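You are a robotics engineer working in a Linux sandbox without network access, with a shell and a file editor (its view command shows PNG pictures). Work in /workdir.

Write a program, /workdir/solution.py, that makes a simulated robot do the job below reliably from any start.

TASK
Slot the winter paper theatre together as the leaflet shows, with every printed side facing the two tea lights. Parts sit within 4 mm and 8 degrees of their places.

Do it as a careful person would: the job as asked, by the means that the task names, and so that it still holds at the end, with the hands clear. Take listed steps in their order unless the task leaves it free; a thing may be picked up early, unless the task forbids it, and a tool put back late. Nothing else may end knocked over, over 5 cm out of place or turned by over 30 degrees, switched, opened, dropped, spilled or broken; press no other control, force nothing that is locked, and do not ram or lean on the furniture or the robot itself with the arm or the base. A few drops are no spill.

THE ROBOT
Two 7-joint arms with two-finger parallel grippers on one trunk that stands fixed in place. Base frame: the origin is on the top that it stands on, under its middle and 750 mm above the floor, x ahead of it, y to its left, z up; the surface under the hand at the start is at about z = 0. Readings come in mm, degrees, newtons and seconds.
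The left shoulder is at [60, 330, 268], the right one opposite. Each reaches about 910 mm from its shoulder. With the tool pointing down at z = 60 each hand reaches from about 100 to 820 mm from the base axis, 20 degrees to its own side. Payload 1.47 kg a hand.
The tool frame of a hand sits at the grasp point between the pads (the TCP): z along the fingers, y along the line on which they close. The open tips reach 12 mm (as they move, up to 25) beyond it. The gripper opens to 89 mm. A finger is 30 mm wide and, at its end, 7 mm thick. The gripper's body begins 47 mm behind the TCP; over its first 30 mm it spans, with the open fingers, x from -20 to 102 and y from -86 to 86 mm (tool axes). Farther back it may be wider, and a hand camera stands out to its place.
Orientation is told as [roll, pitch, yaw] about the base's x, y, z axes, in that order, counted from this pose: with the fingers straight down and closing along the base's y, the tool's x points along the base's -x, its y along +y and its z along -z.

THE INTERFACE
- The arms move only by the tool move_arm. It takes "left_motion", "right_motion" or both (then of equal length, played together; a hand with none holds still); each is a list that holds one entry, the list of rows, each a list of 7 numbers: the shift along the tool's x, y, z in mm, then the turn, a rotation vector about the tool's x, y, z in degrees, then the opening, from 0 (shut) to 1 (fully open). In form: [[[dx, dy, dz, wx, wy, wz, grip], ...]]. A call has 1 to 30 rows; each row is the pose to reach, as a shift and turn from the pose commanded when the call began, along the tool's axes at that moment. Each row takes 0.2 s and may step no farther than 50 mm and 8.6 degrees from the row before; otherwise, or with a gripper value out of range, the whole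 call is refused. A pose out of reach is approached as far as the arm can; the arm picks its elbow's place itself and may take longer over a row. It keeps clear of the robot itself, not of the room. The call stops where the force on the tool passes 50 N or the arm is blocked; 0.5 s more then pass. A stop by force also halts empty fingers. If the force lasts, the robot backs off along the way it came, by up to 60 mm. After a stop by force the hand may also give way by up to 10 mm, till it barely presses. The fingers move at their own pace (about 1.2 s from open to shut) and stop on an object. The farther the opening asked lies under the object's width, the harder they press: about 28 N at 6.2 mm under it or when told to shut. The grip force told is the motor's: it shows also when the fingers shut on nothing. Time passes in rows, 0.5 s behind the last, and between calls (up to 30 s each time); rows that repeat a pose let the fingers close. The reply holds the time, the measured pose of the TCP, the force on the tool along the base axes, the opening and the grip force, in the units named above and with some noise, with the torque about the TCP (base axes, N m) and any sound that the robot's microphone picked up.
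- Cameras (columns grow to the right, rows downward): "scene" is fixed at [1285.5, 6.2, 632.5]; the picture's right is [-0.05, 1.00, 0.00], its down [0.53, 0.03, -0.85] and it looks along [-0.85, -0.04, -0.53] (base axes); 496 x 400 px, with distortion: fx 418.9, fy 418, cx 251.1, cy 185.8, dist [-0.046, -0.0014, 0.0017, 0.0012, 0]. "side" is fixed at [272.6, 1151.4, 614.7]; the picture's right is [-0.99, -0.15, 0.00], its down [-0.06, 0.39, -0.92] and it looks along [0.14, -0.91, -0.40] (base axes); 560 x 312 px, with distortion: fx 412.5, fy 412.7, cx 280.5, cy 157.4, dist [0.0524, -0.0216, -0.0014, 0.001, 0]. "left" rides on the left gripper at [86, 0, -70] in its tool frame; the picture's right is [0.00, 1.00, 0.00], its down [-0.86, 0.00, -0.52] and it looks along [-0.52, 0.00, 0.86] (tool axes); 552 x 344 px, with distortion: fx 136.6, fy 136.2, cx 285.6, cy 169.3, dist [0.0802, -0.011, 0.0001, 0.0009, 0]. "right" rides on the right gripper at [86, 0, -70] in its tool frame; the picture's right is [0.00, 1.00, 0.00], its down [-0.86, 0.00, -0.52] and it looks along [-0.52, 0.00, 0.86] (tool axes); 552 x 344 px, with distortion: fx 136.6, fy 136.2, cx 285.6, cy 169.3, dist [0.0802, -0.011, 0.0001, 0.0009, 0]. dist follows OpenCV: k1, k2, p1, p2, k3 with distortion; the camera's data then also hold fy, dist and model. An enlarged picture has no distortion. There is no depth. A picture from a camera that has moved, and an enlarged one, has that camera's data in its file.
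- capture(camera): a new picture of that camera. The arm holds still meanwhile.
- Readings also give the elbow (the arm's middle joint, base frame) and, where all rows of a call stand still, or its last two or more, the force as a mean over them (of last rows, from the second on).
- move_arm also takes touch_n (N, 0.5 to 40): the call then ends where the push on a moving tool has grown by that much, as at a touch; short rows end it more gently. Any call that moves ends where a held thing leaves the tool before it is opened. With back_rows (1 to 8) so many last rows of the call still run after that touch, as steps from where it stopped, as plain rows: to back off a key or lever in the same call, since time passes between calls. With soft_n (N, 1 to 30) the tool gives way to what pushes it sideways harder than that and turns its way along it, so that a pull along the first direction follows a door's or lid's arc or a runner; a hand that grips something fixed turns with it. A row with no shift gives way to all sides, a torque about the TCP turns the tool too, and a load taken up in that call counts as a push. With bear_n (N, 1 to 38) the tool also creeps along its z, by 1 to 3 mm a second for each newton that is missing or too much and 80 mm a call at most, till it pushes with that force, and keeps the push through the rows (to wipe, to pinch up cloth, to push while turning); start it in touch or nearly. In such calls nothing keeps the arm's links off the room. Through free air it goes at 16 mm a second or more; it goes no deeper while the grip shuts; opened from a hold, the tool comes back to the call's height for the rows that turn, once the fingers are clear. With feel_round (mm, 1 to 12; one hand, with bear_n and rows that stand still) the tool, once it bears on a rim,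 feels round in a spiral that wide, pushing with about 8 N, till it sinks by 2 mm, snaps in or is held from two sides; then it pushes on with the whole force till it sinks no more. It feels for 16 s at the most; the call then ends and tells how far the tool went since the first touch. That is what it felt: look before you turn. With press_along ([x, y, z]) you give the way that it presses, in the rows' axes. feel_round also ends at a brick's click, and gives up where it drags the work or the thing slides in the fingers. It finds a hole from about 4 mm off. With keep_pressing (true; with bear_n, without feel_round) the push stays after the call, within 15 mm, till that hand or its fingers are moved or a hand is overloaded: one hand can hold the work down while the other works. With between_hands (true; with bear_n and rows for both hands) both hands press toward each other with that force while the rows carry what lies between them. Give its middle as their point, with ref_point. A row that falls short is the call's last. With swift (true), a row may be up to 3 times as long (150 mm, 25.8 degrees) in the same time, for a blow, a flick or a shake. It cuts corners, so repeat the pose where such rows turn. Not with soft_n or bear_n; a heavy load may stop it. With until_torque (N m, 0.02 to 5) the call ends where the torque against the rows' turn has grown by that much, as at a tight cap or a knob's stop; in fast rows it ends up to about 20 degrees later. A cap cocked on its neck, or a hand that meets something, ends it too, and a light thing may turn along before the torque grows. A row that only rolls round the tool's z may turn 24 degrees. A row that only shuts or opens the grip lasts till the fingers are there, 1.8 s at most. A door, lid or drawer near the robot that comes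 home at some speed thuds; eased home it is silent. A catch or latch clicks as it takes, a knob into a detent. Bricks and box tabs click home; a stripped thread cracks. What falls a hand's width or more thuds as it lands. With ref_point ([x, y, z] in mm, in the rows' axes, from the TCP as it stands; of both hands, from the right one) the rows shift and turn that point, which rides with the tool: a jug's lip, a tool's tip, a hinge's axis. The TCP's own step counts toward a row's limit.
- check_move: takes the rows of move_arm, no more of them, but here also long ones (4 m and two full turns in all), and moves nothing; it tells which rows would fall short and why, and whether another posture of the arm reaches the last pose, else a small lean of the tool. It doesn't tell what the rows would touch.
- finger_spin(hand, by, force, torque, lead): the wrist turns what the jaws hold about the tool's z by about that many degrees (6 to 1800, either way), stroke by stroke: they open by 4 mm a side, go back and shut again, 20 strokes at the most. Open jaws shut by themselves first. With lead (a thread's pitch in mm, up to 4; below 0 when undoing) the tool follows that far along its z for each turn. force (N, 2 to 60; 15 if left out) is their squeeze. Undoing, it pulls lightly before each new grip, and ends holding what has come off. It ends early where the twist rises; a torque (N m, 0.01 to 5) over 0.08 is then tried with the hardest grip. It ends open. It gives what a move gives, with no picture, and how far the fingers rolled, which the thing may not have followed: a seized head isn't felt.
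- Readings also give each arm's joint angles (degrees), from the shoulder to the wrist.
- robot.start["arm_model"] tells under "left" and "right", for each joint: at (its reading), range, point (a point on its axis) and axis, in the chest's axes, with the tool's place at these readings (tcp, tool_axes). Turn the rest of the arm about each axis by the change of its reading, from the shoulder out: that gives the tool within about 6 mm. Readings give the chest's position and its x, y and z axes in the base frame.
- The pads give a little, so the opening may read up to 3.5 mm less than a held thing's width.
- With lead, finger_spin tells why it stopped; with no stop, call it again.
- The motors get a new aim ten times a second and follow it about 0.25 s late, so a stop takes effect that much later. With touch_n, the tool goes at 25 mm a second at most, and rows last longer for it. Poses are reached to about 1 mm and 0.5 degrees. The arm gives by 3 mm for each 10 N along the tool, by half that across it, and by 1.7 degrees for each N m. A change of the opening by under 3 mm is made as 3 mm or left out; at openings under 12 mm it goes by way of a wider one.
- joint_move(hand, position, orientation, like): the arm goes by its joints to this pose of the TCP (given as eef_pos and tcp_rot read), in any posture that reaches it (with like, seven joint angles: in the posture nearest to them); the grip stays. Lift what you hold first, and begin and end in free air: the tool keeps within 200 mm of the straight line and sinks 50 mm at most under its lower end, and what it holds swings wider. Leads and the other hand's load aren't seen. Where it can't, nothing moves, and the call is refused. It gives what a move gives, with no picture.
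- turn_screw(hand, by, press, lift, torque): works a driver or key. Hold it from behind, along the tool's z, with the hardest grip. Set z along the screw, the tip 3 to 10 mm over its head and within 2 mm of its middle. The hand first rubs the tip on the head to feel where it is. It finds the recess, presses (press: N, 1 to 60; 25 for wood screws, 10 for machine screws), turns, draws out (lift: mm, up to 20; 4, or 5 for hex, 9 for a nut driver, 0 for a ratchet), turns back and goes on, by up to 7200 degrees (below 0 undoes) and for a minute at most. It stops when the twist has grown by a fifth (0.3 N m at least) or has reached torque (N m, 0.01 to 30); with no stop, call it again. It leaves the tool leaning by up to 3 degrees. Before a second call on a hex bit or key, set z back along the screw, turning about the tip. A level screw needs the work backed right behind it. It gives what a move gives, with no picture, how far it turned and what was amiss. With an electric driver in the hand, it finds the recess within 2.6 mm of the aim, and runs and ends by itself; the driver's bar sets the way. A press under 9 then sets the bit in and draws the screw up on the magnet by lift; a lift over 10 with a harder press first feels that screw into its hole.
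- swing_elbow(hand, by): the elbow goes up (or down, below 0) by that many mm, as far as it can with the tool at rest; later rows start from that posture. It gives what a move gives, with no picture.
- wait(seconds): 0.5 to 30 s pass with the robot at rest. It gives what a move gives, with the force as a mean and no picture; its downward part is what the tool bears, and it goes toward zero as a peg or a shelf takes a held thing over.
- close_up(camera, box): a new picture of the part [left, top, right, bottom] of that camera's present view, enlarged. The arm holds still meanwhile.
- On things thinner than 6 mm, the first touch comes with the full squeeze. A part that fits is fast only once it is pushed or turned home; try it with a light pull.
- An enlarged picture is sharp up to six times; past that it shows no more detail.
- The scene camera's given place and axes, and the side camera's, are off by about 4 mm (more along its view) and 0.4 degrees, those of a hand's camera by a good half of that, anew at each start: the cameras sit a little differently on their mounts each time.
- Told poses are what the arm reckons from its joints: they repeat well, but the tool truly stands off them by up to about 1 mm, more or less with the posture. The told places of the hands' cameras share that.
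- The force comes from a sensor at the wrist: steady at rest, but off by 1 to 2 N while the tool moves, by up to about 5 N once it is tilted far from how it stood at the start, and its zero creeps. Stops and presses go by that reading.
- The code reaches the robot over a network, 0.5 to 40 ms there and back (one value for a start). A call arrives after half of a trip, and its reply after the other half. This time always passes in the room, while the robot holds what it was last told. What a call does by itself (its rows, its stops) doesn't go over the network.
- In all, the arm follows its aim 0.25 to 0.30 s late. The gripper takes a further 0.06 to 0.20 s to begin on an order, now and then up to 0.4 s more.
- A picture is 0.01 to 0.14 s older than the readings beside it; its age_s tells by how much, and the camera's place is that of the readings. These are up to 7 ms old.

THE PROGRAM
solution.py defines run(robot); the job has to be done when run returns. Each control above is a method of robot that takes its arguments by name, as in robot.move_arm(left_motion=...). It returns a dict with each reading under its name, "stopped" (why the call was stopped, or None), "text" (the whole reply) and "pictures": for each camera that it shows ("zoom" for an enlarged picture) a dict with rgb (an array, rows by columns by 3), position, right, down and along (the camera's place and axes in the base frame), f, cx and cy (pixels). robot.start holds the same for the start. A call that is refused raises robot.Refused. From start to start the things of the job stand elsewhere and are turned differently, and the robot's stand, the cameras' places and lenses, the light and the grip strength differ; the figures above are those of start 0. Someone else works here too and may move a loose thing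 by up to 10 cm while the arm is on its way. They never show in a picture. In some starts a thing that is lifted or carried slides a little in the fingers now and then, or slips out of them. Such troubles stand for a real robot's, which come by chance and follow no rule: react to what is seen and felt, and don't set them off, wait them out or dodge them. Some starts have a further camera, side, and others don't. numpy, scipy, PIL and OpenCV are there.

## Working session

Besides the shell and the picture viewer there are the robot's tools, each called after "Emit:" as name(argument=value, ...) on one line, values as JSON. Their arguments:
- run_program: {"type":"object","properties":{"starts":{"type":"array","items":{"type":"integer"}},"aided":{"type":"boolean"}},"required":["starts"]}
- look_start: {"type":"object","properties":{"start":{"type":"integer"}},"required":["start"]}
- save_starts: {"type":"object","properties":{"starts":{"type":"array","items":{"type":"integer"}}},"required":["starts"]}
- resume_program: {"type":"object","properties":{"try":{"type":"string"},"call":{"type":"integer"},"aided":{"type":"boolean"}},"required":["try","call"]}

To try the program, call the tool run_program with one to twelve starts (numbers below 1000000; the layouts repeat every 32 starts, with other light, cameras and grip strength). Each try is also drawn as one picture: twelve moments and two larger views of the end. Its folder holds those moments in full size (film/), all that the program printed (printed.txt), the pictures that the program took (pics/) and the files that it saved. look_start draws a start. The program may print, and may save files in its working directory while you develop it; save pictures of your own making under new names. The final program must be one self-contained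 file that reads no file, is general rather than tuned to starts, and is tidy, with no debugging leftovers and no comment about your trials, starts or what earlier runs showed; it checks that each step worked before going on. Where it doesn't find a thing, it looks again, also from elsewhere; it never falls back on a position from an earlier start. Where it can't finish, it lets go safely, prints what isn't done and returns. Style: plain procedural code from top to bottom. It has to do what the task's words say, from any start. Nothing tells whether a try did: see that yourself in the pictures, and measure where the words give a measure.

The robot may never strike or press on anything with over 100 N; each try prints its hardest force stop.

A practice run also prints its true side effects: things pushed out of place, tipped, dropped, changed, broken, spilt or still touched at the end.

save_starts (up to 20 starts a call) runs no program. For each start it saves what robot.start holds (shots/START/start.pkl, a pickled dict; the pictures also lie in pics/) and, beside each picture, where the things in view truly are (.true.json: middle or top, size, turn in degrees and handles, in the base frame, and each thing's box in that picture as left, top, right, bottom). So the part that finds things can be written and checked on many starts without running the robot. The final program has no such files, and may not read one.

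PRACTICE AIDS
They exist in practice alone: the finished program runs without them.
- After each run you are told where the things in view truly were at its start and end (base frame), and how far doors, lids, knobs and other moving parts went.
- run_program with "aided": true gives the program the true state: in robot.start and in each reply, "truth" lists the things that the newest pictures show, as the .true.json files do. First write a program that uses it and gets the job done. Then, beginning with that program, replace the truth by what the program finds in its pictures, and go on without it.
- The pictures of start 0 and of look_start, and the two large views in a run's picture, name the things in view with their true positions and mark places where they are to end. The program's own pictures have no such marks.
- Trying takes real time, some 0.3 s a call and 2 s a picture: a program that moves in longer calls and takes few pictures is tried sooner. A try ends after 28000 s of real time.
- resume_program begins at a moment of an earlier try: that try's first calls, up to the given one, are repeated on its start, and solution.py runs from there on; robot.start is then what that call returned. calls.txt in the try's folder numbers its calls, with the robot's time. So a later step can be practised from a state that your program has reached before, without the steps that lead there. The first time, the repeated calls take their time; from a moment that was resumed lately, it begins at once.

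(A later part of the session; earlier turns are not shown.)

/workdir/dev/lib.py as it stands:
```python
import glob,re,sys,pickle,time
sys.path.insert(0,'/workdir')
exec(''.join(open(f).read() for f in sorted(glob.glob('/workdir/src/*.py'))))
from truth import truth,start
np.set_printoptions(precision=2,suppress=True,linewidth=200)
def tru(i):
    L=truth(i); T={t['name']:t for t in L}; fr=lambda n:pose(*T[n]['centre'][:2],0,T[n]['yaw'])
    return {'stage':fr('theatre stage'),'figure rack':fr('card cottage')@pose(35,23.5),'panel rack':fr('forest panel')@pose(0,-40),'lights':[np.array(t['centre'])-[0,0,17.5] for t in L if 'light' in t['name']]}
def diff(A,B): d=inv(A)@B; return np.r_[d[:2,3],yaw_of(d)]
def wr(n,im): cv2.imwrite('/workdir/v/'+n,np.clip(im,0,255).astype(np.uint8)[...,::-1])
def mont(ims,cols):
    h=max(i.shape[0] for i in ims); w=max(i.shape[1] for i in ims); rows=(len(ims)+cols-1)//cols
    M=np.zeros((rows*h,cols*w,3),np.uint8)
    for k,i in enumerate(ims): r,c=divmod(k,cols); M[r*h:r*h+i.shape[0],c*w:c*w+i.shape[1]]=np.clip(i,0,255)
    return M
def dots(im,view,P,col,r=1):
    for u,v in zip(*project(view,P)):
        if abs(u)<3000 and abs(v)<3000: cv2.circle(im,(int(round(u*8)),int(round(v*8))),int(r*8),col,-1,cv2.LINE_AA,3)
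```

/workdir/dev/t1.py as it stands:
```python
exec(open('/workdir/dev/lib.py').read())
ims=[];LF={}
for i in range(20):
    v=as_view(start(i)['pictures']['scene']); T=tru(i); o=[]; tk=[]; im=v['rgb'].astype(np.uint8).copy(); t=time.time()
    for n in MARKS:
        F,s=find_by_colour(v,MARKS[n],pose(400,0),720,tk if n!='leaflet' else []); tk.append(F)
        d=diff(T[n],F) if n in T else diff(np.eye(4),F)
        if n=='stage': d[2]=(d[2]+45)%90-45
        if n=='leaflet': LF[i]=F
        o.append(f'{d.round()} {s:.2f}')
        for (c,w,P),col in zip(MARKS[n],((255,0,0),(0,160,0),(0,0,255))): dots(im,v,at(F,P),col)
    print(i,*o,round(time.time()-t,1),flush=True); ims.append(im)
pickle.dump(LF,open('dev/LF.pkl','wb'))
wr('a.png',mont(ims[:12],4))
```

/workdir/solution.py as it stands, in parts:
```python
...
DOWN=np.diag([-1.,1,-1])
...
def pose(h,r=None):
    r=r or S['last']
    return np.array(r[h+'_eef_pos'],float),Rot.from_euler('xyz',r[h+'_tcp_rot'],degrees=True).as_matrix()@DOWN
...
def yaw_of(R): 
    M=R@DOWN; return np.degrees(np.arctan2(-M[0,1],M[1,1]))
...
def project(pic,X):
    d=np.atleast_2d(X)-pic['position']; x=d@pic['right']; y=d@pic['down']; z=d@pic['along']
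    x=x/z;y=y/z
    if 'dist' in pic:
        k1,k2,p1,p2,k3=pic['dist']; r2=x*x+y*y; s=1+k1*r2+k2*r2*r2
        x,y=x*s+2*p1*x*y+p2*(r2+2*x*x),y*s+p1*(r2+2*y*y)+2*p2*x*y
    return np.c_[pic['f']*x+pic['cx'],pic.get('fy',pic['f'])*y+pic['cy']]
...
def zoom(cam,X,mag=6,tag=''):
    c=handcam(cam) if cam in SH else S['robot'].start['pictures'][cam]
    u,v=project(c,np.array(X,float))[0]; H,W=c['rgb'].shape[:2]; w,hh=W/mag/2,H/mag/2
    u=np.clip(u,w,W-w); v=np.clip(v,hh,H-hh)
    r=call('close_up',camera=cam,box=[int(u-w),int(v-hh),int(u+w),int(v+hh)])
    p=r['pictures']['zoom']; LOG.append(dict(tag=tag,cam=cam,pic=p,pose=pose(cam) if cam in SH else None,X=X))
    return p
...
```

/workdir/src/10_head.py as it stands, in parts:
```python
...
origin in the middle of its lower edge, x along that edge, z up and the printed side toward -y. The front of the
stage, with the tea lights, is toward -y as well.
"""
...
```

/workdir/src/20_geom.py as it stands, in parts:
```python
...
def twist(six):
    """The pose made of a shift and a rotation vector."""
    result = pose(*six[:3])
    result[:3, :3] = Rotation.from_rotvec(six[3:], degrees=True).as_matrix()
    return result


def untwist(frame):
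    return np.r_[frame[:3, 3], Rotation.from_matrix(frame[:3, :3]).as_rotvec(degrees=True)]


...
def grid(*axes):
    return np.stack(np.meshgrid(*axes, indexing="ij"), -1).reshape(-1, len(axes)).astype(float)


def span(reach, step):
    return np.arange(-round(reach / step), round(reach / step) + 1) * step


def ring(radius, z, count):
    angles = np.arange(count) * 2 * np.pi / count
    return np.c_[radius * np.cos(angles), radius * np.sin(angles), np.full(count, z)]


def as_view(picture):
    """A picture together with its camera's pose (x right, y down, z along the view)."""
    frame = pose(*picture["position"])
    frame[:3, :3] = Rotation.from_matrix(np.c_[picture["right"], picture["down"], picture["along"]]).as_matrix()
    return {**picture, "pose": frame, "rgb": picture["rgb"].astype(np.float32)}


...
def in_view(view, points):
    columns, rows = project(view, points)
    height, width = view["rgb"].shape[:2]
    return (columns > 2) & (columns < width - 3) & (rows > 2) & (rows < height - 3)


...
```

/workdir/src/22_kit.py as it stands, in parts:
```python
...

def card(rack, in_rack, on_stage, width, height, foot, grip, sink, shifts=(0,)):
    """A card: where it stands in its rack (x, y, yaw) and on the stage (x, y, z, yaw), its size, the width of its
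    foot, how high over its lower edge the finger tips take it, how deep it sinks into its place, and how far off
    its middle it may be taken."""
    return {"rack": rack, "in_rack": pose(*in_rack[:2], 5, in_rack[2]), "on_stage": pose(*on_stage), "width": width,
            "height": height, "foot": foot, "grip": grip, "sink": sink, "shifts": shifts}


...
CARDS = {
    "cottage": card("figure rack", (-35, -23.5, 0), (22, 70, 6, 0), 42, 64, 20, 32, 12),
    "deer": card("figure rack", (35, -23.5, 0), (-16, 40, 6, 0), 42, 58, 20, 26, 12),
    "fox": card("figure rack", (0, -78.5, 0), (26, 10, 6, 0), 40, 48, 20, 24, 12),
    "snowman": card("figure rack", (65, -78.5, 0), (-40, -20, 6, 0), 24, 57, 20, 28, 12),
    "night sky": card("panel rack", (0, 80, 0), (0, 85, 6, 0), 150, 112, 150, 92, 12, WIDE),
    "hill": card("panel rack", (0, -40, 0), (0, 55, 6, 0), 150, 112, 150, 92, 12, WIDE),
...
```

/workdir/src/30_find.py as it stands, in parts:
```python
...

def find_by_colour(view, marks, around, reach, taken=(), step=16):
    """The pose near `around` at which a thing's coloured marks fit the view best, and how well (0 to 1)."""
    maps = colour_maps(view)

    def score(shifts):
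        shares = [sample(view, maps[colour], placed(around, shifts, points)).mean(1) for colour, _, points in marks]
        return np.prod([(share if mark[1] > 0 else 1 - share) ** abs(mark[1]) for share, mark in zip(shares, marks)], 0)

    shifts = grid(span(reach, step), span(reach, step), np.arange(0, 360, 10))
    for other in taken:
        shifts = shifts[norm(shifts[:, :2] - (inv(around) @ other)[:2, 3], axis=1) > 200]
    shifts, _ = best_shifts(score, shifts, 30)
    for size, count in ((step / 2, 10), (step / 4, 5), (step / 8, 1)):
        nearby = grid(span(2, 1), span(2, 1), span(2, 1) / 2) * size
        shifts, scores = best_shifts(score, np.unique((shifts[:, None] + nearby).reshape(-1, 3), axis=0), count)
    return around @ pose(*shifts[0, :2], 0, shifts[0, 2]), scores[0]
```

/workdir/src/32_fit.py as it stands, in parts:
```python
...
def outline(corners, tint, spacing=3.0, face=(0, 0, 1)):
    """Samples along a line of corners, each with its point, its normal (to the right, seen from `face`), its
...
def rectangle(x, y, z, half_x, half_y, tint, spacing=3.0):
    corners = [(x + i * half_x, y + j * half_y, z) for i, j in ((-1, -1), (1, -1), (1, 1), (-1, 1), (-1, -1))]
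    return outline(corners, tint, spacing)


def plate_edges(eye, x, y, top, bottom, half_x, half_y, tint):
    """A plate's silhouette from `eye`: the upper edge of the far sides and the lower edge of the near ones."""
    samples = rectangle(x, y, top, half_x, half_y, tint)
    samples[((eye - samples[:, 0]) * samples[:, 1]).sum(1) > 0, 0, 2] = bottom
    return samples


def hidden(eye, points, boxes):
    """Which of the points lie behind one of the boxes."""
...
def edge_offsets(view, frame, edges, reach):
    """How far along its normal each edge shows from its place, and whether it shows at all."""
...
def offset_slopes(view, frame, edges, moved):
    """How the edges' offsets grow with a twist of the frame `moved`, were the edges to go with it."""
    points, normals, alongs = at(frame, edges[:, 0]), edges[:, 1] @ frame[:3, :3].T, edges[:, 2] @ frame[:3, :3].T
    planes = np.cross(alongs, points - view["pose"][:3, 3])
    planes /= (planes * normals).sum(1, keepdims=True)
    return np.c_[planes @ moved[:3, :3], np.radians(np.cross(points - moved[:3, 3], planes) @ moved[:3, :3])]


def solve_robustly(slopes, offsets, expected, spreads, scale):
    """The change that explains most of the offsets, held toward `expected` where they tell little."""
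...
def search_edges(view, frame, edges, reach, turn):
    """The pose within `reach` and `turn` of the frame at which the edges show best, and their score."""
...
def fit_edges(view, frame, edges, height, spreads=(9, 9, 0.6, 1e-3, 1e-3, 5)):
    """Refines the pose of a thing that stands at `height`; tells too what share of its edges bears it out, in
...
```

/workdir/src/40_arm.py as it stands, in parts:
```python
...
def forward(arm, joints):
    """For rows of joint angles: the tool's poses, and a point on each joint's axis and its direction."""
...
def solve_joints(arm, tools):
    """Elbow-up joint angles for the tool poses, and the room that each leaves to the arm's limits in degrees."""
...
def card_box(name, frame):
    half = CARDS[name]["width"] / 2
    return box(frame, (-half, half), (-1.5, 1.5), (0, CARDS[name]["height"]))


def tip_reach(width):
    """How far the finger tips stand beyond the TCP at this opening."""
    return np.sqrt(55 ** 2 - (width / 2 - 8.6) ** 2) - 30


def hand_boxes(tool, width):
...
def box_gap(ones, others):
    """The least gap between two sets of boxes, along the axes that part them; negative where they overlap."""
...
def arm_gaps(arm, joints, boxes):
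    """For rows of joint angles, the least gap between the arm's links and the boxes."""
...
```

```bash
cd /workdir && cat > src/25_look.py <<'E'
WELLS = (pose(-62, -70, 12), pose(62, -70, 12))
LIGHTS = ("first tea light", "second tea light")
LEAFLET_LEAN = pose(roll=-30)

# The wooden plates of the racks, in which the cards stand: middle (x, y) and half sizes.
PLATES = {"figure rack": [(0, 0, 85, 95)], "panel rack": [(0, 0, 83, 100), (136, 0, 30, 80)]}
FIGURE_TRAY = ((-118, 147), (-193, 108))

# Colours as log(red / green), log(blue / green) and log(green), each less that of the table top: mean and spread.
COLOURS = {
    "white": ((0.0, 0.01, 0.1), (0.035, 0.045, 0.22)),
    "blue": ((-0.1, 0.13, -0.05), (0.045, 0.06, 0.25)),
    "lilac": ((0.01, 0.12, 0.0), (0.035, 0.045, 0.2)),
    "wood": ((0.13, -0.26, -0.12), (0.06, 0.11, 0.25)),
    "flame": ((0.05, -0.27, 0.0), (0.04, 0.1, 0.2)),
    "navy": ((-0.2, 0.55, -1.3), (0.2, 0.25, 0.6)),
}

# Where each thing shows a colour, in its own frame: (colour, weight, points). A weight below 0 forbids the colour.
MARKS = {
    "stage": [
        ("blue", 0.6, grid(span(84, 28), span(90, 30), [18])),
        ("blue", -0.6, np.r_[grid([-116, 116], span(90, 30), [0]), grid(span(90, 30), [-121, 121], [0])])],
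    "figure rack": [
        ("wood", 0.5, grid(span(76, 38), [-87, -50, 5, 55, 88], [13])),
        ("lilac", 0.3, np.r_[grid([-100, 100, 130], span(90, 45), [5]), grid(span(90, 45), [-110, -175], [5])]),
        ("white", 0.2, np.r_[grid([-135, 165], span(90, 45) - 40, [0]), grid(span(90, 45), [-212, 128], [0])])],
    "panel rack": [
        ("wood", 0.4, np.r_[grid([-79, 79], [-94, -60, -20, 20, 60, 94], [13]), grid([136], span(70, 20), [13])]),
        ("lilac", 0.4, np.r_[grid(span(110, 37) + 45, [-118, 122, 155], [5]), grid([95], span(90, 45), [5])]),
        ("white", 0.2, np.r_[grid([-108, 198], span(120, 40) + 20, [0]), grid(span(90, 45) + 45, [-150, 190], [0])])],
    "leaflet": [
        ("white", 0.7, at(LEAFLET_LEAN, np.r_[grid(span(200, 100), [0], [28, 50, 115, 140, 200, 235]),
                                              grid([-150, -50, 50, 150], [0], [5, 172]),
                                              grid([100, 150, 195], [0], [290])])),
        ("white", -0.7, at(LEAFLET_LEAN, grid([-162, -138, -62, -38, 38, 62, 138, 162], [0],
                                              [35, 55, 120, 140, 207, 225])))],
    "tea light": [("flame", 0.5, ring(1.5, 25, 4)), ("white", 1.0, ring(12, 19, 12))],
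}
NIGHT_SKY_MARK = ("navy", 0.25, grid(span(60, 20), [80], [92, 108]))
E
cat > src/50_move.py <<'E'


# ---------------------------------------------------------------- what is known of the table, and moving over it

# Filled by run(): the robot and its last reading, the arms and cameras, each hand's opening and load, the pose of
# each loose thing, and for each part the name of the thing that it stands on, with its pose on that thing.
state = {}


def call(control, **arguments):
    reply = getattr(state["robot"], control)(**arguments)
    if "left_eef_pos" in reply:
        state["reading"] = reply
    return reply


def tool_pose(hand):
    roll, pitch, yaw = state["reading"][hand + "_tcp_rot"]
    return pose(*state["reading"][hand + "_eef_pos"], yaw, pitch, roll) @ DOWN


def grip_width(hand):
    return state["reading"][hand + "_grip_width"]


def raised(frame, by):
    return pose(z=by) @ frame


def part_boxes(name, frame):
    if name in LIGHTS:
        return [box(frame @ pose(yaw=yaw), (-17.2, 17.2), (-7.5, 7.5), (0, 17)) for yaw in (0, 45, 90, 135)] + [
            box(frame, (-4, 4), (-4, 4), (17, 35))]
    return [card_box(name, frame)]


def part_pose(name):
    support, local = state["parts"][name]
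    return (tool_pose(support) if support in HANDS else state["poses"][support]) @ local


def fixed_boxes():
    """The leaflet and the pole between the arms."""
    return [box(state["poses"]["leaflet"] @ LEAFLET_LEAN, (-212, 212), (-2, 3), (0, 300)),
            box(np.eye(4), (-45, 45), (-45, 45), (0, 700))]


def standing_boxes(without=None):
    """The parts that stand on the table, in a rack or on the stage."""
    return [each for name, (support, _) in state["parts"].items() if name != without and support not in HANDS
            for each in part_boxes(name, part_pose(name))]


def low_boxes():
    """The table, the stage and the racks."""
    poses = state["poses"]
    return [box(np.eye(4), (-999, 1999), (-1999, 1999), (-99, 0)), box(poses["stage"], (-95, 95), (-100, 100), (0, 18)),
            box(poses["figure rack"], *FIGURE_TRAY, (0, 7))] + [
        box(poses[rack], (x - half_x, x + half_x), (y - half_y, y + half_y), (0, 13))
        for rack in PLATES for x, y, half_x, half_y in PLATES[rack]]


def held_boxes(hand, tool):
    return [each for name, (support, local) in state["parts"].items() if support == hand
            for each in part_boxes(name, tool @ local)]


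def comfort(hand, tools, width, rise=0, part=None, part_frames=None):
    """For each tool pose, the least clearance on the way straight down to it from `rise` higher; below 0 where it
    is out of reach or touches something. Only the fingers may be close to the part that is to be handled there."""
    arm, heights = state["arms"][hand], np.linspace(0, rise, 3 if rise else 1)
    joints, room = solve_joints(arm, [raised(tool, height) for tool in tools for height in heights])
    scores = np.minimum(2 * room, arm_gaps(arm, joints, fixed_boxes())).reshape(len(tools), -1).min(1)
    fixed, loose = fixed_boxes(), standing_boxes(part) + low_boxes()
    for i in np.flatnonzero(scores > -5):
        own = part_boxes(part, part_frames[i]) if part else []
        for height in heights:
            boxes = hand_boxes(raised(tools[i], height), width)
            finger_gap = box_gap(boxes[4:], loose)
            scores[i] = min(scores[i], box_gap(boxes, fixed) - 5, 4 * box_gap(boxes[:4], loose + own),
                            99 if finger_gap > 0.8 else finger_gap - 10)
    return scores


def route_clearance(hand, route):
    """The least clearance of arm, hand and load while the joints go straight from posture to posture."""
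    arm = state["arms"][hand]
    joints = np.concatenate([np.linspace(start, end, 2 + int(np.abs(end - start).max() / 5))
                             for start, end in zip(route[:-1], route[1:])])
    boxes = fixed_boxes() + standing_boxes() + low_boxes()
    return min(arm_gaps(arm, joints, fixed_boxes()).min(),
               *(box_gap(hand_boxes(tool, grip_width(hand)) + held_boxes(hand, tool), boxes)
                 for tool in forward(arm, joints)[0]))


def joint_move(hand, joints, tool):
    call("joint_move", hand=hand, position=tool[:3, 3].tolist(), like=joints.tolist(),
         orientation=Rotation.from_matrix((tool @ DOWN)[:3, :3]).as_euler("xyz", degrees=True).tolist())


def travel(hand, target):
    """Takes the hand through free air to the target, as high as it takes to keep clear; tells if it got there."""
    arm = state["arms"][hand]
    goal = solve_joints(arm, [target])[0][0]
    for _ in range(3):
        start = np.array(state["reading"][hand + "_joint angles"], float)
        wanted = min(20, route_clearance(hand, [start, start]) - 3, route_clearance(hand, [goal, goal]) - 3)
        routes = [[start, goal]] if abs(goal[0] - start[0]) < 50 else []
        for lift in np.outer((0, 8, 16, 28, 42), (0, -1, 0, 0, 0, 1, 0)):
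            routes.append([start, (start + goal) / 2 + lift, goal])
            routes.append([start, start + lift, (start + goal) / 2 + lift, goal + lift, goal])
        for route in routes:
            if route_clearance(hand, route) < wanted:
                continue
            print("   route", hand, len(route), np.round(goal), round(wanted))  # debug
            try:
                for joints in route[1:-1]:
                    joint_move(hand, joints, forward(arm, joints[None])[0][0])
                joint_move(hand, goal, target)
            except state["robot"].Refused as refusal:
                print("   refused", refusal)  # debug
                if np.abs(state["reading"][hand + "_joint angles"] - start).max() < 2:
                    continue
            break
        call("wait", seconds=0.8)
        if norm(untwist(inv(tool_pose(hand)) @ target)) < 6:
            return True
    return False


def glide(hand, target, step=25, **options):
    """Moves the tool straight to the target, `step` mm a row; tells why it stopped short, if it did."""
    while True:
        way = untwist(inv(tool_pose(hand)) @ target)
        count = int(np.ceil(max(norm(way[:3]) / step, norm(way[3:]) / 5, 1)))
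        rows = [[*(way * min(i / count, 1)).tolist(), state["grips"][hand]] for i in range(1, min(count + 1, 29) + 1)]
        stopped = call("move_arm", **{hand + "_motion": [rows]}, **options)["stopped"]
        if stopped or count <= 29:
            return stopped


def set_grip(hand, width):
    state["grips"][hand] = float(np.clip((width + 1.6) / 92.8, 0, 1)) if width else 0.0
    call("move_arm", **{hand + "_motion": [[[0, 0, 0, 0, 0, 0, state["grips"][hand]]] * 3]})


def park(hand):
    side = np.sign(state["arms"][hand]["point"][0, 1])
    target = pose(330, 540 * side, 390, 180) @ DOWN
    return norm(tool_pose(hand)[:3, 3] - target[:3, 3]) < 20 or travel(hand, target)


def bring(hand, target):
    """Gets the other hand out of the way, then this one to the target."""
    return park(HANDS[hand == "left"]) and travel(hand, target)
E
cat > src/55_see.py <<'E'


# ---------------------------------------------------------------- looking

def camera_view(camera):
    """The camera's whole view as it stands now, without a new picture."""
    view = state["cameras"][camera]
    return {**view, "pose": tool_pose(camera) @ view["pose"]} if camera in HANDS else view


def look(camera, points):
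    """A picture of that camera, enlarged to what holds the points."""
    whole = camera_view(camera)
    size = np.array(whole["rgb"].shape[1::-1])
    pixels = np.clip(np.c_[project(whole, points)], 0, size)
    half = np.clip(np.ptp(pixels, axis=0) / 2 + 3, size[0] / 12, size / 2)
    middle = np.clip((pixels.min(0) + pixels.max(0)) / 2, half, size - half)
    corners = np.r_[middle - half, middle + half].astype(int).tolist()
    view = as_view(call("close_up", camera=camera, box=corners)["pictures"]["zoom"])
    view["pose"] = view["pose"] @ state["corrections"].get(camera, np.eye(4))
    return view


def look_around(camera, frame, reach, height=15):
    return look(camera, at(frame, ring(reach, height, 16)))


def visible(view, frame, edges, without=None):
    """Those of a thing's edges that the view shows."""
    blockers = fixed_boxes() + standing_boxes(without)
    for hand in HANDS:
        boxes = hand_boxes(tool_pose(hand), grip_width(hand))
        blockers += boxes[:3] + boxes[4:] + held_boxes(hand, tool_pose(hand))
    points = at(frame, edges[:, 0])
    return edges[in_view(view, points) & ~hidden(view["pose"][:3, 3], points, blockers)]


def thing_edges(view, thing):
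    """The edges of the stage or of a rack that the view should show."""
    frame = state["poses"][thing]
    eye = at(inv(frame), view["pose"][:3, 3])
    if thing == "stage":
        edges = [plate_edges(eye, 0, 0, 18, 0, 95.2, 100.3, WARMER / 10)]
        edges += [rectangle(*card["on_stage"][:2, 3], 17, card["foot"] / 2 + 0.15, 1.75, BRIGHTER / 25)
                  for name, card in CARDS.items() if card["on_stage"][2, 3] < 18 and state["parts"][name][0] != "stage"]
    else:
        edges = [plate_edges(eye, x, y, 13, 5, half_x, half_y, -WARMER / 20) for x, y, half_x, half_y in PLATES[thing]]
    return visible(view, frame, np.concatenate(edges))


def measure(view, thing, reach):
    """Refines the pose of the stage or a rack from a hand's view; tells if the view bore it out."""
    poses = state["poses"]
    before = poses[thing]
    for each_reach, turn in ((reach, reach / 3), (2, 1)):
        edges = thing_edges(view, thing)
        if len(edges) < 30:
            poses[thing] = before
            return False
        poses[thing], score = search_edges(view, poses[thing], edges, each_reach, turn)
    poses[thing], support = fit_edges(view, poses[thing], thing_edges(view, thing), 0)
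    print("   measure", thing, untwist(inv(before) @ poses[thing])[[0, 1, 2, 5]].round(2), "z", poses[thing][2, 3].round(2), round(score, 2), round(support, 2), len(edges))  # debug
    draw(view, poses[thing], edges)  # debug
    if support < 0.5:
        poses[thing] = before
    return support >= 0.5


def marks_of(thing):
    sky_in_rack = thing == "panel rack" and state["parts"]["night sky"][0] == thing
    return MARKS[thing] + [NIGHT_SKY_MARK] * sky_in_rack


def recognise(view, thing, reach):
    """Finds the stage or a rack anew within `reach` of where it was, by its colours and then by its edges."""
    poses = state["poses"]
    before = poses[thing]
    rough, score = find_by_colour(view, marks_of(thing), before, reach, step=12)
    print("   recognise", thing, untwist(inv(before) @ rough)[[0, 1, 5]].round(), round(score, 2))  # debug
    options = []
    for turn in range(0, 360, 90 if thing == "stage" else 360):
        poses[thing] = rough @ pose(yaw=turn)
        edges = thing_edges(view, thing)
        options += [search_edges(view, poses[thing], edges, 14, 5)] if len(edges) >= 30 else []
    if options:
        poses[thing] = max(options, key=lambda option: option[1])[0]
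        if measure(view, thing, 3):
            return True
    poses[thing] = before
    return False


def outlooks(hands, point, height, turns=range(-150, 180, 30)):
    """Hands and tool poses from which to look down on the point, the nearest and most comfortable first."""
    found = []
    for hand in hands:
        way = point[:2] - state["arms"][hand]["point"][0, :2]
        bearing = np.degrees(np.arctan2(way[1], way[0]))
        options = [(pose(*point[:2], height + up, bearing) @ pose(-back, yaw=180 + turn) @ DOWN @ pose(-50), back + up)
                   for back in (0, 60, 120, 200, 280) for up in (0, 70) for turn in turns]
        scores = comfort(hand, [tool for tool, _ in options], 30)
        found += [(cost + 4 * max(0, 40 - score) + 80 * back_turned(tool, point), hand, tool)
                  for (tool, cost), score in zip(options, scores) if score > 15]
    return [(hand, tool) for _, hand, tool in sorted(found, key=lambda option: option[0])]


def back_turned(tool, point):
    """How far the point lies off the middle of the hand camera's free view, as a slope."""
    x, y, z = at(inv(tool), point) - [86, 0, -70]
    return abs(x / z + 0.15) + 0.3 * abs(y / z)


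def search_from_above(thing, hands=HANDS, reach=150):
    """Looks for the stage or a rack from up to three places above where it was."""
    for hand, tool in outlooks(hands, state["poses"][thing][:3, 3], 360)[:21:7]:
        if bring(hand, tool) and recognise(look_around(hand, state["poses"][thing], 160 + reach), thing, reach):
            return True
    return False


def calibrate(hand):
    """Finds how the camera truly sits on the hand, from views of the stage with the wrist turned."""
    spots = outlooks([hand], state["poses"]["stage"][:3, 3], 220, [0])
    views = []
    for _, spot in spots:
        spot = spot @ pose(50)
        tools = [spot @ pose(yaw=turn) for turn in (-150, -75, 0, 75, 150)] + [spot @ pose(-40, 50, -20, 150)]
        if comfort(hand, tools, 30).min() < 15:
            continue
        for tool in tools:
            if bring(hand, tool):
                view = look_around(hand, state["poses"]["stage"], 145)
                if measure(view, "stage", 12):
                    views.append((view, state["poses"]["stage"], thing_edges(view, "stage")))
        break
    if len(views) < 3:
        return False
    targets = []
    for view, frame, edges in views:
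        offsets, seen = edge_offsets(view, frame, edges, 1.2)
        edges = edges[seen]
        edges[:, 0] += offsets[seen, None] * edges[:, 1]
        rays = at(inv(view["pose"]) @ frame, edges[:, 0])
        targets.append((view, rays, edges, offsets[seen]))
    stage, correction = views[0][1], np.eye(4)
    for _ in range(4):
        slopes, offsets = [], []
        for view, rays, edges, found in targets:
            view = {"pose": view["pose"] @ correction}
            eye, seen_at = at(inv(stage), view["pose"][:3, 3]), at(inv(stage) @ view["pose"], rays)
            on_top = eye + (seen_at - eye) * ((edges[:, 0, 2] - eye[2]) / (seen_at[:, 2] - eye[2]))[:, None]
            offsets.append(((on_top - edges[:, 0]) * edges[:, 1]).sum(1) + found)
            slopes.append(np.c_[offset_slopes(view, stage, edges, stage), -offset_slopes(view, stage, edges, view["pose"])])
        expected = np.r_[0, 0, -stage[2, 3], 0, 0, 0, -untwist(correction)]
        change = solve_robustly(np.concatenate(slopes), np.concatenate(offsets), expected,
                                [99, 99, 0.1, 1e-3, 1e-3, 99, 2, 2, 4, 0.3, 0.3, 0.3], 0.5)
        stage, correction = stage @ twist(change[:6]), correction @ twist(change[6:])
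    print("calibrated", hand, untwist(correction).round(2), [np.median(np.abs(o)).round(2) for o in offsets])  # debug
    state["poses"]["stage"], state["corrections"][hand] = stage, correction
    return True


def light_height(frame):
    """The height of what a tea light there stands on: the tray or the table."""
    x, y, _ = at(inv(state["poses"]["figure rack"]), frame[:3, 3])
    (left, right), (front, back) = FIGURE_TRAY
    return 5 if left < x < right and front < y < back else 0


def spot_lights(view, names, around, reach):
    """Looks for these tea lights in the view and notes those that it finds; returns the others."""
    missing = []
    for name in names:
        others = [part_pose(other) for other in LIGHTS if other in state["parts"] and other != name]
        frame, score = find_by_colour(view, MARKS["tea light"], around, reach, others, 30, 3, [0])
        print("   light", name, frame[:3, 3].round(), round(score, 2))  # debug
        if score > 0.4:
            state["poses"][name], state["parts"][name] = pose(*frame[:2, 3], light_height(frame)), (name, np.eye(4))
        else:
            missing.append(name)
    return missing


def measure_light(view, name):
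    """Refines the pose of a tea light that stands loose, by the rim of its top; tells if the view bore it out."""
    frame = state["poses"][name]
    rim = ring(18.4, 16.7, 48)
    edges = visible(view, frame, outline(np.r_[rim, rim[:1]], -np.array([0.4, 1, -0.4]) / 8), name)
    if len(edges) < 20:
        return False
    frame, score = search_edges(view, frame, edges, 10, 0)
    frame, support = fit_edges(view, frame, edges, light_height(frame), (9, 9, 0.3, 1e-3, 1e-3, 1e-3))
    print("   measure", name, (frame - state["poses"][name])[:3, 3].round(2), round(score, 2), round(support, 2), len(edges))  # debug
    draw(view, frame, edges)  # debug
    if support >= 0.45:
        state["poses"][name] = frame
    return support >= 0.45


def survey():
    """Finds the leaflet, the stage, the racks and the tea lights; returns what it cannot find."""
    poses = state["poses"]
    for hand in HANDS:
        glide(hand, raised(tool_pose(hand), 400 - tool_pose(hand)[2, 3]))
        set_grip(hand, 20)
    view = as_view(call("capture", camera="scene")["pictures"]["scene"])
    for thing in ("leaflet", "stage", "figure rack", "panel rack"):
        taken = [poses["figure rack"]] if thing == "panel rack" else []
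        poses[thing], score = find_by_colour(view, marks_of(thing), pose(400), 720, taken)
        print(thing, poses[thing][:2, 3].round(), round(yaw_of(poses[thing])), round(score, 2))  # debug
    hand, tool = outlooks(HANDS, at(poses["leaflet"], [0, -40, 0]), 400)[0]
    bring(hand, tool)
    view = look(hand, at(poses["leaflet"] @ LEAFLET_LEAN, grid([-270, 270], [-60, 40], [-20, 330])))
    poses["leaflet"], score = find_by_colour(view, MARKS["leaflet"], poses["leaflet"], 56, step=8)
    print("leaflet", poses["leaflet"][:2, 3].round(), round(yaw_of(poses["leaflet"])), round(score, 2))  # debug
    for thing in ("panel rack", "stage", "figure rack"):
        if not search_from_above(thing, reach=72):
            return thing
    hand = min(HANDS, key=lambda each: norm(tool_pose(each)[:2, 3] - poses["figure rack"][:2, 3]))
    middle = poses["figure rack"] @ pose(15, -40, 3)
    spot_lights(look_around(hand, middle, 300), LIGHTS, middle, 300)
    for hand in HANDS:
        calibrate(hand)
    return None
E
python - <<'E'
s=open('/workdir/src/30_find.py').read()
s=s.replace('taken=(), step=16):','taken=(), apart=260, step=16, yaws=range(0, 360, 10)):')
s=s.replace('np.arange(0, 360, 10))','yaws)').replace('axis=1) > 200]','axis=1) > apart]')
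s=s.replace('span(2, 1) / 2) * size','span(1, 0.5) * (len(yaws) > 1)) * size')
open('/workdir/src/30_find.py','w').write(s)
s=open('/workdir/src/22_kit.py').read()
open('/workdir/src/22_kit.py','w').write(s)
E
cat > src/60_job.py <<'E'


# ---------------------------------------------------------------- handling one part

def place_of(name):
    """Where the part belongs, in the stage's frame."""
    return WELLS[LIGHTS.index(name)] if name in LIGHTS else CARDS[name]["on_stage"]


def finger_pose(x, height, yaw, tilt, width, slide=0):
    """The tool's pose in a part's frame, with the lowest corner of the finger tips at that height."""
    lift = 15.5 * abs(np.sin(np.radians(tilt)))
    return pose(x, 0, height + lift, yaw) @ pose(slide, pitch=tilt) @ pose(z=tip_reach(width)) @ DOWN


def openings(name):
    """The jaws' opening to come over the part, to hold it and to let it go, and the part's width between them."""
    if name in LIGHTS:
        return 52, 34, 45, 37
    return (54, 38, 48, 41) if name == "sleigh" else (20, 0, 14, 3)


def grasps_of(name):
    """The ways to hold the part: the tool's pose in the part's frame, and a cost."""
    if name in LIGHTS:
        return [(finger_pose(0, 7, yaw, tilt, 37, -6 * np.sign(tilt)), abs(tilt) / 5)
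                for yaw in range(0, 360, 30) for tilt in (-40, -30, -20, 20, 30, 40)]
    card = CARDS[name]
    if name == "sleigh":
        return [(finger_pose(0, card["grip"], yaw, tilt, 41, -4 * np.sign(tilt)), abs(tilt) / 5)
                for yaw in (90, 270) for tilt in (-45, -36, -28, -20, 20, 28, 36, 45)]
    tilts = (0, -7, 7, -14, 14) if "comb" in name else (0, -10, 10, -20, 20, -30, 30)
    return [(finger_pose(x, card["grip"], yaw, tilt, 3), abs(tilt) / 3 + abs(x) / 8)
            for yaw in (0, 180) for tilt in tilts for x in card["shifts"]]


def rise_over(support, frame):
    """How far a part at `frame` must rise to pass over what stands on that support."""
    tops = [each[2, 3] + each[3, 2] for name, (stands_on, _) in state["parts"].items() if stands_on == support
            for each in part_boxes(name, part_pose(name))]
    return max(60, max(tops, default=0) + 18 - frame[2, 3])


def choose_grasp(name):
    """The hand and the grasp that suit both the part's present place and its place on the stage."""
    support, source, place = state["parts"][name][0], part_pose(name), state["poses"]["stage"] @ place_of(name)
    wide, _, loose, _ = openings(name)
    grasps, costs = zip(*grasps_of(name))
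    turns = [pose(yaw=yaw) for yaw in ((0, 180) if "comb" in name else range(0, 360, 30) if name in LIGHTS else (0,))]
    options = []
    for hand in HANDS:
        taking = comfort(hand, [source @ grasp for grasp in grasps], wide, rise_over(support, source), name,
                         [source] * len(grasps))
        for turn in turns:
            usable = np.flatnonzero(taking > 0) if name not in LIGHTS else np.flatnonzero(taking > 0)
            if not len(usable):
                continue
            placing = comfort(hand, [place @ turn @ grasps[i] for i in usable], loose, rise_over("stage", place), name,
                              [place @ turn] * len(usable))
            options += [(min(taking[i], score, 28) - costs[i] + min(taking[i], score, 80) / 100, min(taking[i], score),
                         hand, grasps[i], turn) for i, score in zip(usable, placing) if score > 0]
    if not options:
        return None
    best = max(options, key=lambda option: option[0])
    print(name, best[2], "comfort", round(best[1]), "grasp", untwist(best[3] @ DOWN).round(), "turn", round(yaw_of(best[4])))  # debug
    return best[2:]


def check_on(hand, thing):
    """Measures the thing afresh from where the hand is; returns how far it had moved, or None if it is not there."""
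    before = state["poses"][thing]
    if thing in LIGHTS:
        found = measure_light(look_around(hand, before, 36), thing)
    else:
        found = measure(look_around(hand, before @ pose(40 * (thing == "panel rack")), 150), thing, 8)
    return norm(untwist(inv(before) @ state["poses"][thing])[[0, 1, 5]]) if found else None


def take(hand, name, grasp):
    """Takes the part up from where it stands; tells if the hand holds it."""
    support = state["parts"][name][0]
    wide, tight, _, width = openings(name)
    rise = rise_over(support, part_pose(name))
    set_grip(hand, wide)
    if not bring(hand, raised(part_pose(name) @ grasp, rise)):
        return False
    height = 35 if name in LIGHTS else CARDS[name]["height"]
    above = height + 8 - (7 if name in LIGHTS else CARDS[name]["grip"])
    if check_on(hand, support) is None:
        return False
    glide(hand, raised(part_pose(name) @ grasp, above))
    if check_on(hand, support) is None:
        return False
    if glide(hand, part_pose(name) @ grasp, 4, touch_n=6):
        return False
    source = part_pose(name)
    print("   at grasp", untwist(inv(source @ grasp) @ tool_pose(hand)).round(2))  # debug
    set_grip(hand, tight)
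    print("   gripped", grip_width(hand), state["reading"][hand + "_finger_force"], state["reading"][hand + "_wrist_force"])  # debug
    local = inv(tool_pose(hand)) @ source
    turn = np.degrees(np.arcsin(local[1, 0])) if width == 3 else 0
    if width == 3:
        local = inv(grasp) @ pose(*((inv(source) @ tool_pose(hand) - grasp)[:3, 3] * [-1, 0, -1]))
    state["parts"][name] = (hand, local)
    glide(hand, raised(tool_pose(hand), 14), 3)
    glide(hand, raised(tool_pose(hand), rise - 14))
    tell(hand, name, "lifted")  # debug
    return abs(grip_width(hand) - width + 0.7) < (1.5 if width == 3 else 3.5)


def put(hand, name, turn):
    """Sets the held part into its place; tells if it sits there."""
    sink = 6 if name in LIGHTS else CARDS[name]["sink"]

    def seat():
        return state["poses"]["stage"] @ place_of(name) @ turn @ inv(state["parts"][name][1])

    rise = rise_over("stage", state["poses"]["stage"] @ place_of(name))
    if not bring(hand, raised(seat(), rise)):
        return False
    check_on(hand, "stage")
    tell(hand, name, "hover")  # debug
    stopped = glide(hand, raised(seat(), sink + 14), 5, touch_n=6)
    check_on(hand, "stage")
    glide(hand, raised(seat(), sink + 4), 5)
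    print("   near", stopped, untwist(inv(raised(seat(), sink + 4)) @ tool_pose(hand)).round(2))  # debug
    for side in (0, 1.2, -1.2):
        stopped = glide(hand, raised(seat(), -2) @ pose(y=side), 1, touch_n=4)
        short = (tool_pose(hand) - seat())[2, 3]
        print("   lowered", stopped, "short", round(short, 2), untwist(inv(seat()) @ tool_pose(hand)).round(2), state["reading"][hand + "_wrist_force"])  # debug
        if short < 3:
            break
        tell(hand, name, "stuck")  # debug
        glide(hand, raised(seat(), sink + 4), 5)
    else:
        return False
    set_grip(hand, openings(name)[2])
    state["parts"][name] = ("stage", place_of(name))
    glide(hand, raised(tool_pose(hand), 30), 8)
    glide(hand, raised(seat_now := tool_pose(hand), rise - 30))
    tell(hand, name, "placed")  # debug
    return True


ORDER = ("cottage", "deer", "fox", "snowman", "night sky", "hill", "forest", "icicles", "curtain", "first comb",
         "second comb", "moon crest", "star crest", *LIGHTS, "sleigh")


def run(robot):
    start = robot.start
    state.update(robot=robot, reading=start, poses={}, corrections={}, grips=dict.fromkeys(HANDS, 1.0),
                 parts={name: (card["rack"], card["in_rack"]) for name, card in CARDS.items()},
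                 cameras={name: as_view(picture) for name, picture in start["pictures"].items()},
                 arms={hand: {"chest": np.array(start["chest position"], float),
                              **{key: np.array(value, float) for key, value in start["arm_model"][hand].items()}}
                       for hand in HANDS})
    for hand in HANDS:
        state["cameras"][hand]["pose"] = inv(tool_pose(hand)) @ state["cameras"][hand]["pose"]
    missing = survey()
    if missing:
        print("Not done: cannot find the", missing)
        return
    for name in ORDER:
        checkpoint(name)  # debug
        choice = choose_grasp(name) if name in state["parts"] else None
        if not choice:
            print("no grasp", name)
            continue
        hand, grasp, turn = choice
        if not (take(hand, name, grasp) and put(hand, name, turn)):
            print("FAILED", name)
            break
    for hand in HANDS:
        park(hand)
E
cat > dev/debug.py <<'E'


import pickle as _pk, time as _time
np.set_printoptions(precision=2, suppress=True, linewidth=200)
_N = [0]; _call = call; _CALLS = [0]; _TRUTH = {}
_NAMES = {"cottage": "cottage", "deer": "deer", "fox": "fox", "snowman": "snowman", "sleigh": "sleigh", "night sky": "night sky", "hill": "hill", "forest": "forest", "icicles": "icicle", "curtain": "curtain", "first comb": "comb", "second comb": "comb", "moon crest": "moon", "star crest": "star", "first tea light": "light", "second tea light": "light"}
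def call(control, **a):
    _CALLS[0] += 1
    r = _call(control, **a)
    if r.get("stopped") and "touch" not in str(r["stopped"]): print("   STOP", control, r["stopped"])
    if r.get("sound") or "sound" in r.get("text", ""): print("   SOUND", [l for l in r["text"].splitlines() if "sound" in l])
    if "truth" in r: _TRUTH["last"] = r["truth"]
    return r
def draw(view, frame, edges, tag=""):
    im = np.clip(view["rgb"], 0, 255).astype(np.uint8).copy()
    for u, v in zip(*project(view, at(frame, edges[:, 0]))):
        if abs(u) < 3000 and abs(v) < 3000: cv2.circle(im, (int(round(u * 8)), int(round(v * 8))), 5, (255, 0, 0), -1, cv2.LINE_AA, 3)
    cv2.imwrite(f"fit{_CALLS[0]:04d}{tag}.jpg", im[..., ::-1])
def tell(hand, name, tag):
    if "truth" not in state["robot"].start and not _TRUTH: return
    F = part_pose(name); h = 35 if name in LIGHTS else CARDS[name]["height"]; c = at(F, [0, 0, h / 2])
    look("scene", at(F, grid([-90, 90], [-90, 90], [-20, h + 30])))
    L = [t for t in _TRUTH.get("last", []) if _NAMES[name] in t["name"]]
    if not L: print("   [", tag, "not in truth ] w", grip_width(hand), "call", _CALLS[0]); return
    t = min(L, key=lambda t: norm(t["centre"] - c))
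    print("   [", tag, at(inv(F), t["centre"]).round(1) - [0, 0, h / 2], "yaw", round((t["yaw"] - yaw_of(F) + 180) % 360 - 180), "tilt", t["tilt"], "] w", grip_width(hand), "call", _CALLS[0])
def checkpoint(name):
    print("==", name, "call", _CALLS[0], "t", state["reading"]["clock"])
    _pk.dump({k: v for k, v in state.items() if k not in ("robot", "reading")} | {"cameras": {k: {**v, "rgb": v["rgb"].astype(np.uint8)[..., :1] * 0} for k, v in state["cameras"].items()}}, open(f"state_{name.replace(' ', '_')}.pkl", "wb"))
E
cat > build.sh <<'E'
#!/bin/bash
cd /workdir
if [ "$1" = final ]; then cat src/*.py | grep -v '# debug$' > solution.py; else cat src/*.py dev/debug.py $1 > solution.py; fi
python -m py_compile solution.py && wc -l solution.py
E
chmod +x build.sh; ./build.sh; python dev/t1.py | cut -c1-110 | awk '{print}' | head -0
```

```text
979 solution.py
```

Emit:
run_program(starts=[3], aided=true)

```text
start 3: the program ran to its end; ended at 491 s after 314 calls; force stops 0; side effects: theatre comb is still touched; picture: runs/012_start3/film.png
truly, at the start (base frame, mm): theatre stage middle [495.0, 4.0, 9.0], turned -96.0 degrees; curtain panel middle [540.0, -392.0, 61.0], turned 80.0 degrees; icicle panel middle [621.0, -406.0, 61.0], turned 80.0 degrees; forest panel middle [502.0, -385.0, 61.0], turned 80.0 degrees; hill panel middle [581.0, -399.0, 61.0], turned 80.0 degrees; night sky panel middle [463.0, -378.0, 61.0], turned 80.0 degrees; card cottage middle [515.0, 245.0, 37.0], turned 98.0 degrees; card deer middle [505.0, 313.0, 34.0], turned 98.0 degrees; card fox middle [563.0, 291.0, 29.0], turned 98.0 degrees; card snowman middle [554.0, 352.0, 34.0], turned 98.0 degrees; card sleigh middle [573.0, 225.0, 23.0],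 turned 98.0 degrees; notched comb middle [562.0, -277.0, 20.0], turned 170.0 degrees; battery tea light middle [475.0, 406.0, 23.0], turned -108.0 degrees; notched comb middle [568.0, -240.0, 20.0], turned 170.0 degrees; battery tea light middle [626.0, 269.0, 23.0], turned 155.0 degrees; star crest middle [455.0, 272.0, 28.0], turned 98.0 degrees
truly, at the end (base frame, mm): theatre stage middle [494.0, 8.0, 9.0], turned -96.0 degrees; curtain panel middle [460.0, 11.0, 62.0], turned -96.0 degrees; icicle panel middle [492.0, 8.0, 62.0], turned -96.0 degrees; forest panel middle [522.0, 5.0, 62.0], turned -96.0 degrees; hill panel middle [552.0, 2.0, 62.0], turned -96.0 degrees; night sky panel middle [581.0, -1.0, 62.0], turned -96.0 degrees; card cottage middle [562.0, -21.0, 38.0], turned -96.0 degrees; card deer middle [536.0, 22.0, 35.0], turned -96.0 degrees; card fox middle [501.0, -22.0, 30.0], turned -96.0 degrees; card snowman middle [479.0, 50.0, 35.0], turned -96.0 degrees; card sleigh middle [574.0, 225.0, 23.0], turned 98.0 degrees; notched comb middle [562.0, -277.0, 20.0], turned 170.0 degrees; battery tea light middle [476.0, 407.0, 23.0], turned -108.0 degrees; notched comb middle [331.0, -540.0, 362.0], turned -180.0 degrees; battery tea light middle [627.0, 269.0, 23.0], turned 155.0 degrees; star crest middle [456.0, 272.0, 28.0], turned 98.0 degrees
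on the tool changed by as much as was asked; the commanded pose now lies on the row's line, as far along as the tool got short 0.9 [-0.06  0.43 -0.9  -0.1  -0.    0.11] [-0.9, 0.7, 0.0]
   [ placed [ 0.2 -0.8 -0.1] yaw -1 tilt 2 ] w 14.7 call 283
== first comb call 283 t 447.6
first comb right comfort 57 grasp [ 0.  0. 43.  0.  0.  0.] turn 0
   route right 2 [ 10.  17.   0. 116.  -0.  47.  20.] 20
   measure panel rack [-0.77  0.09 -0.26 -0.04] z 0.33 0.76 0.81 366
   measure panel rack [ 0.32  0.18 -0.08  0.11] z 0.25 0.66 0.72 299
   at grasp [-0.37  0.87 -0.11  0.1  -0.   -0.05]
   gripped 3.2 25.3 [-1.0, 0.9, -0.7]
   [ lifted [-0.7  0.5 -0.2] yaw -1 tilt 0 ] w 2.9 call 294
   route right 3 [  41.   29.    0.   81.   -0.   70. -134.] 20
   measure stage [-0.31  0.11 -0.15  0.  ] z -0.06 0.99 0.95 177
   [ hover [ 0.  -0.9  0.1] yaw 0 tilt 0 ] w 2.9 call 299
   measure stage [-0.41  0.19  0.08  0.01] z 0.02 0.99 0.92 173
   near None [ 0.03  0.7  -0.33 -0.1   0.5  -0.37]
   STOP move_arm stopped in row 17 (right hand): the force on the tool changed by as much as was asked; the commanded pose now lies on the row's line, as far along as the tool got
   lowered stopped in row 17 (right hand): the force on the tool changed by as much as was asked; the commanded pose now lies on the row's line, as far along as the tool got short 8.33 [-0.36 -0.27 -8.33  0.    0.1  -0.17] [-1.0, 0.3, -0.1]
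   [ stuck [-0.3 -0.5 -0.4] yaw 0 tilt 0 ] w 2.9 call 304
   STOP move_arm stopped in row 16 (right hand): the force on the tool changed by as much as was asked; the commanded pose now lies on the row's line, as far along as the tool got
   lowered stopped in row 16 (right hand): the force on the tool changed by as much as was asked; the commanded pose now lies on the row's line, as far along as the tool got short 8.53 [-0.19  0.52 -8.53  0.1   0.1   0.23] [-1.3, -0.1, 0.0]
   [ stuck [-0.1 -1.2 -0.6] yaw 0 tilt 0 ] w 2.9 call 307
   STOP move_arm stopped in row 16 (right hand): the force on the tool changed by as much as was asked; the commanded pose now lies on the row's line, as far along as the tool got
   lowered stopped in row 16 (right hand): the force on the tool changed by as much as was asked; the commanded pose now lies on the row's line, as far along as the tool got short 8.43 [-0.29 -0.58 -8.43 -0.2  -0.2  -0.27] [-1.2, 0.3, 0.1]
   [ stuck [-0.3 -1.3 -0.4] yaw 0 tilt 0 ] w 2.9 call 310
FAILED first comb
   route right 3 [-38. -25.   0. 114.  -0.  91. -38.] 1
```

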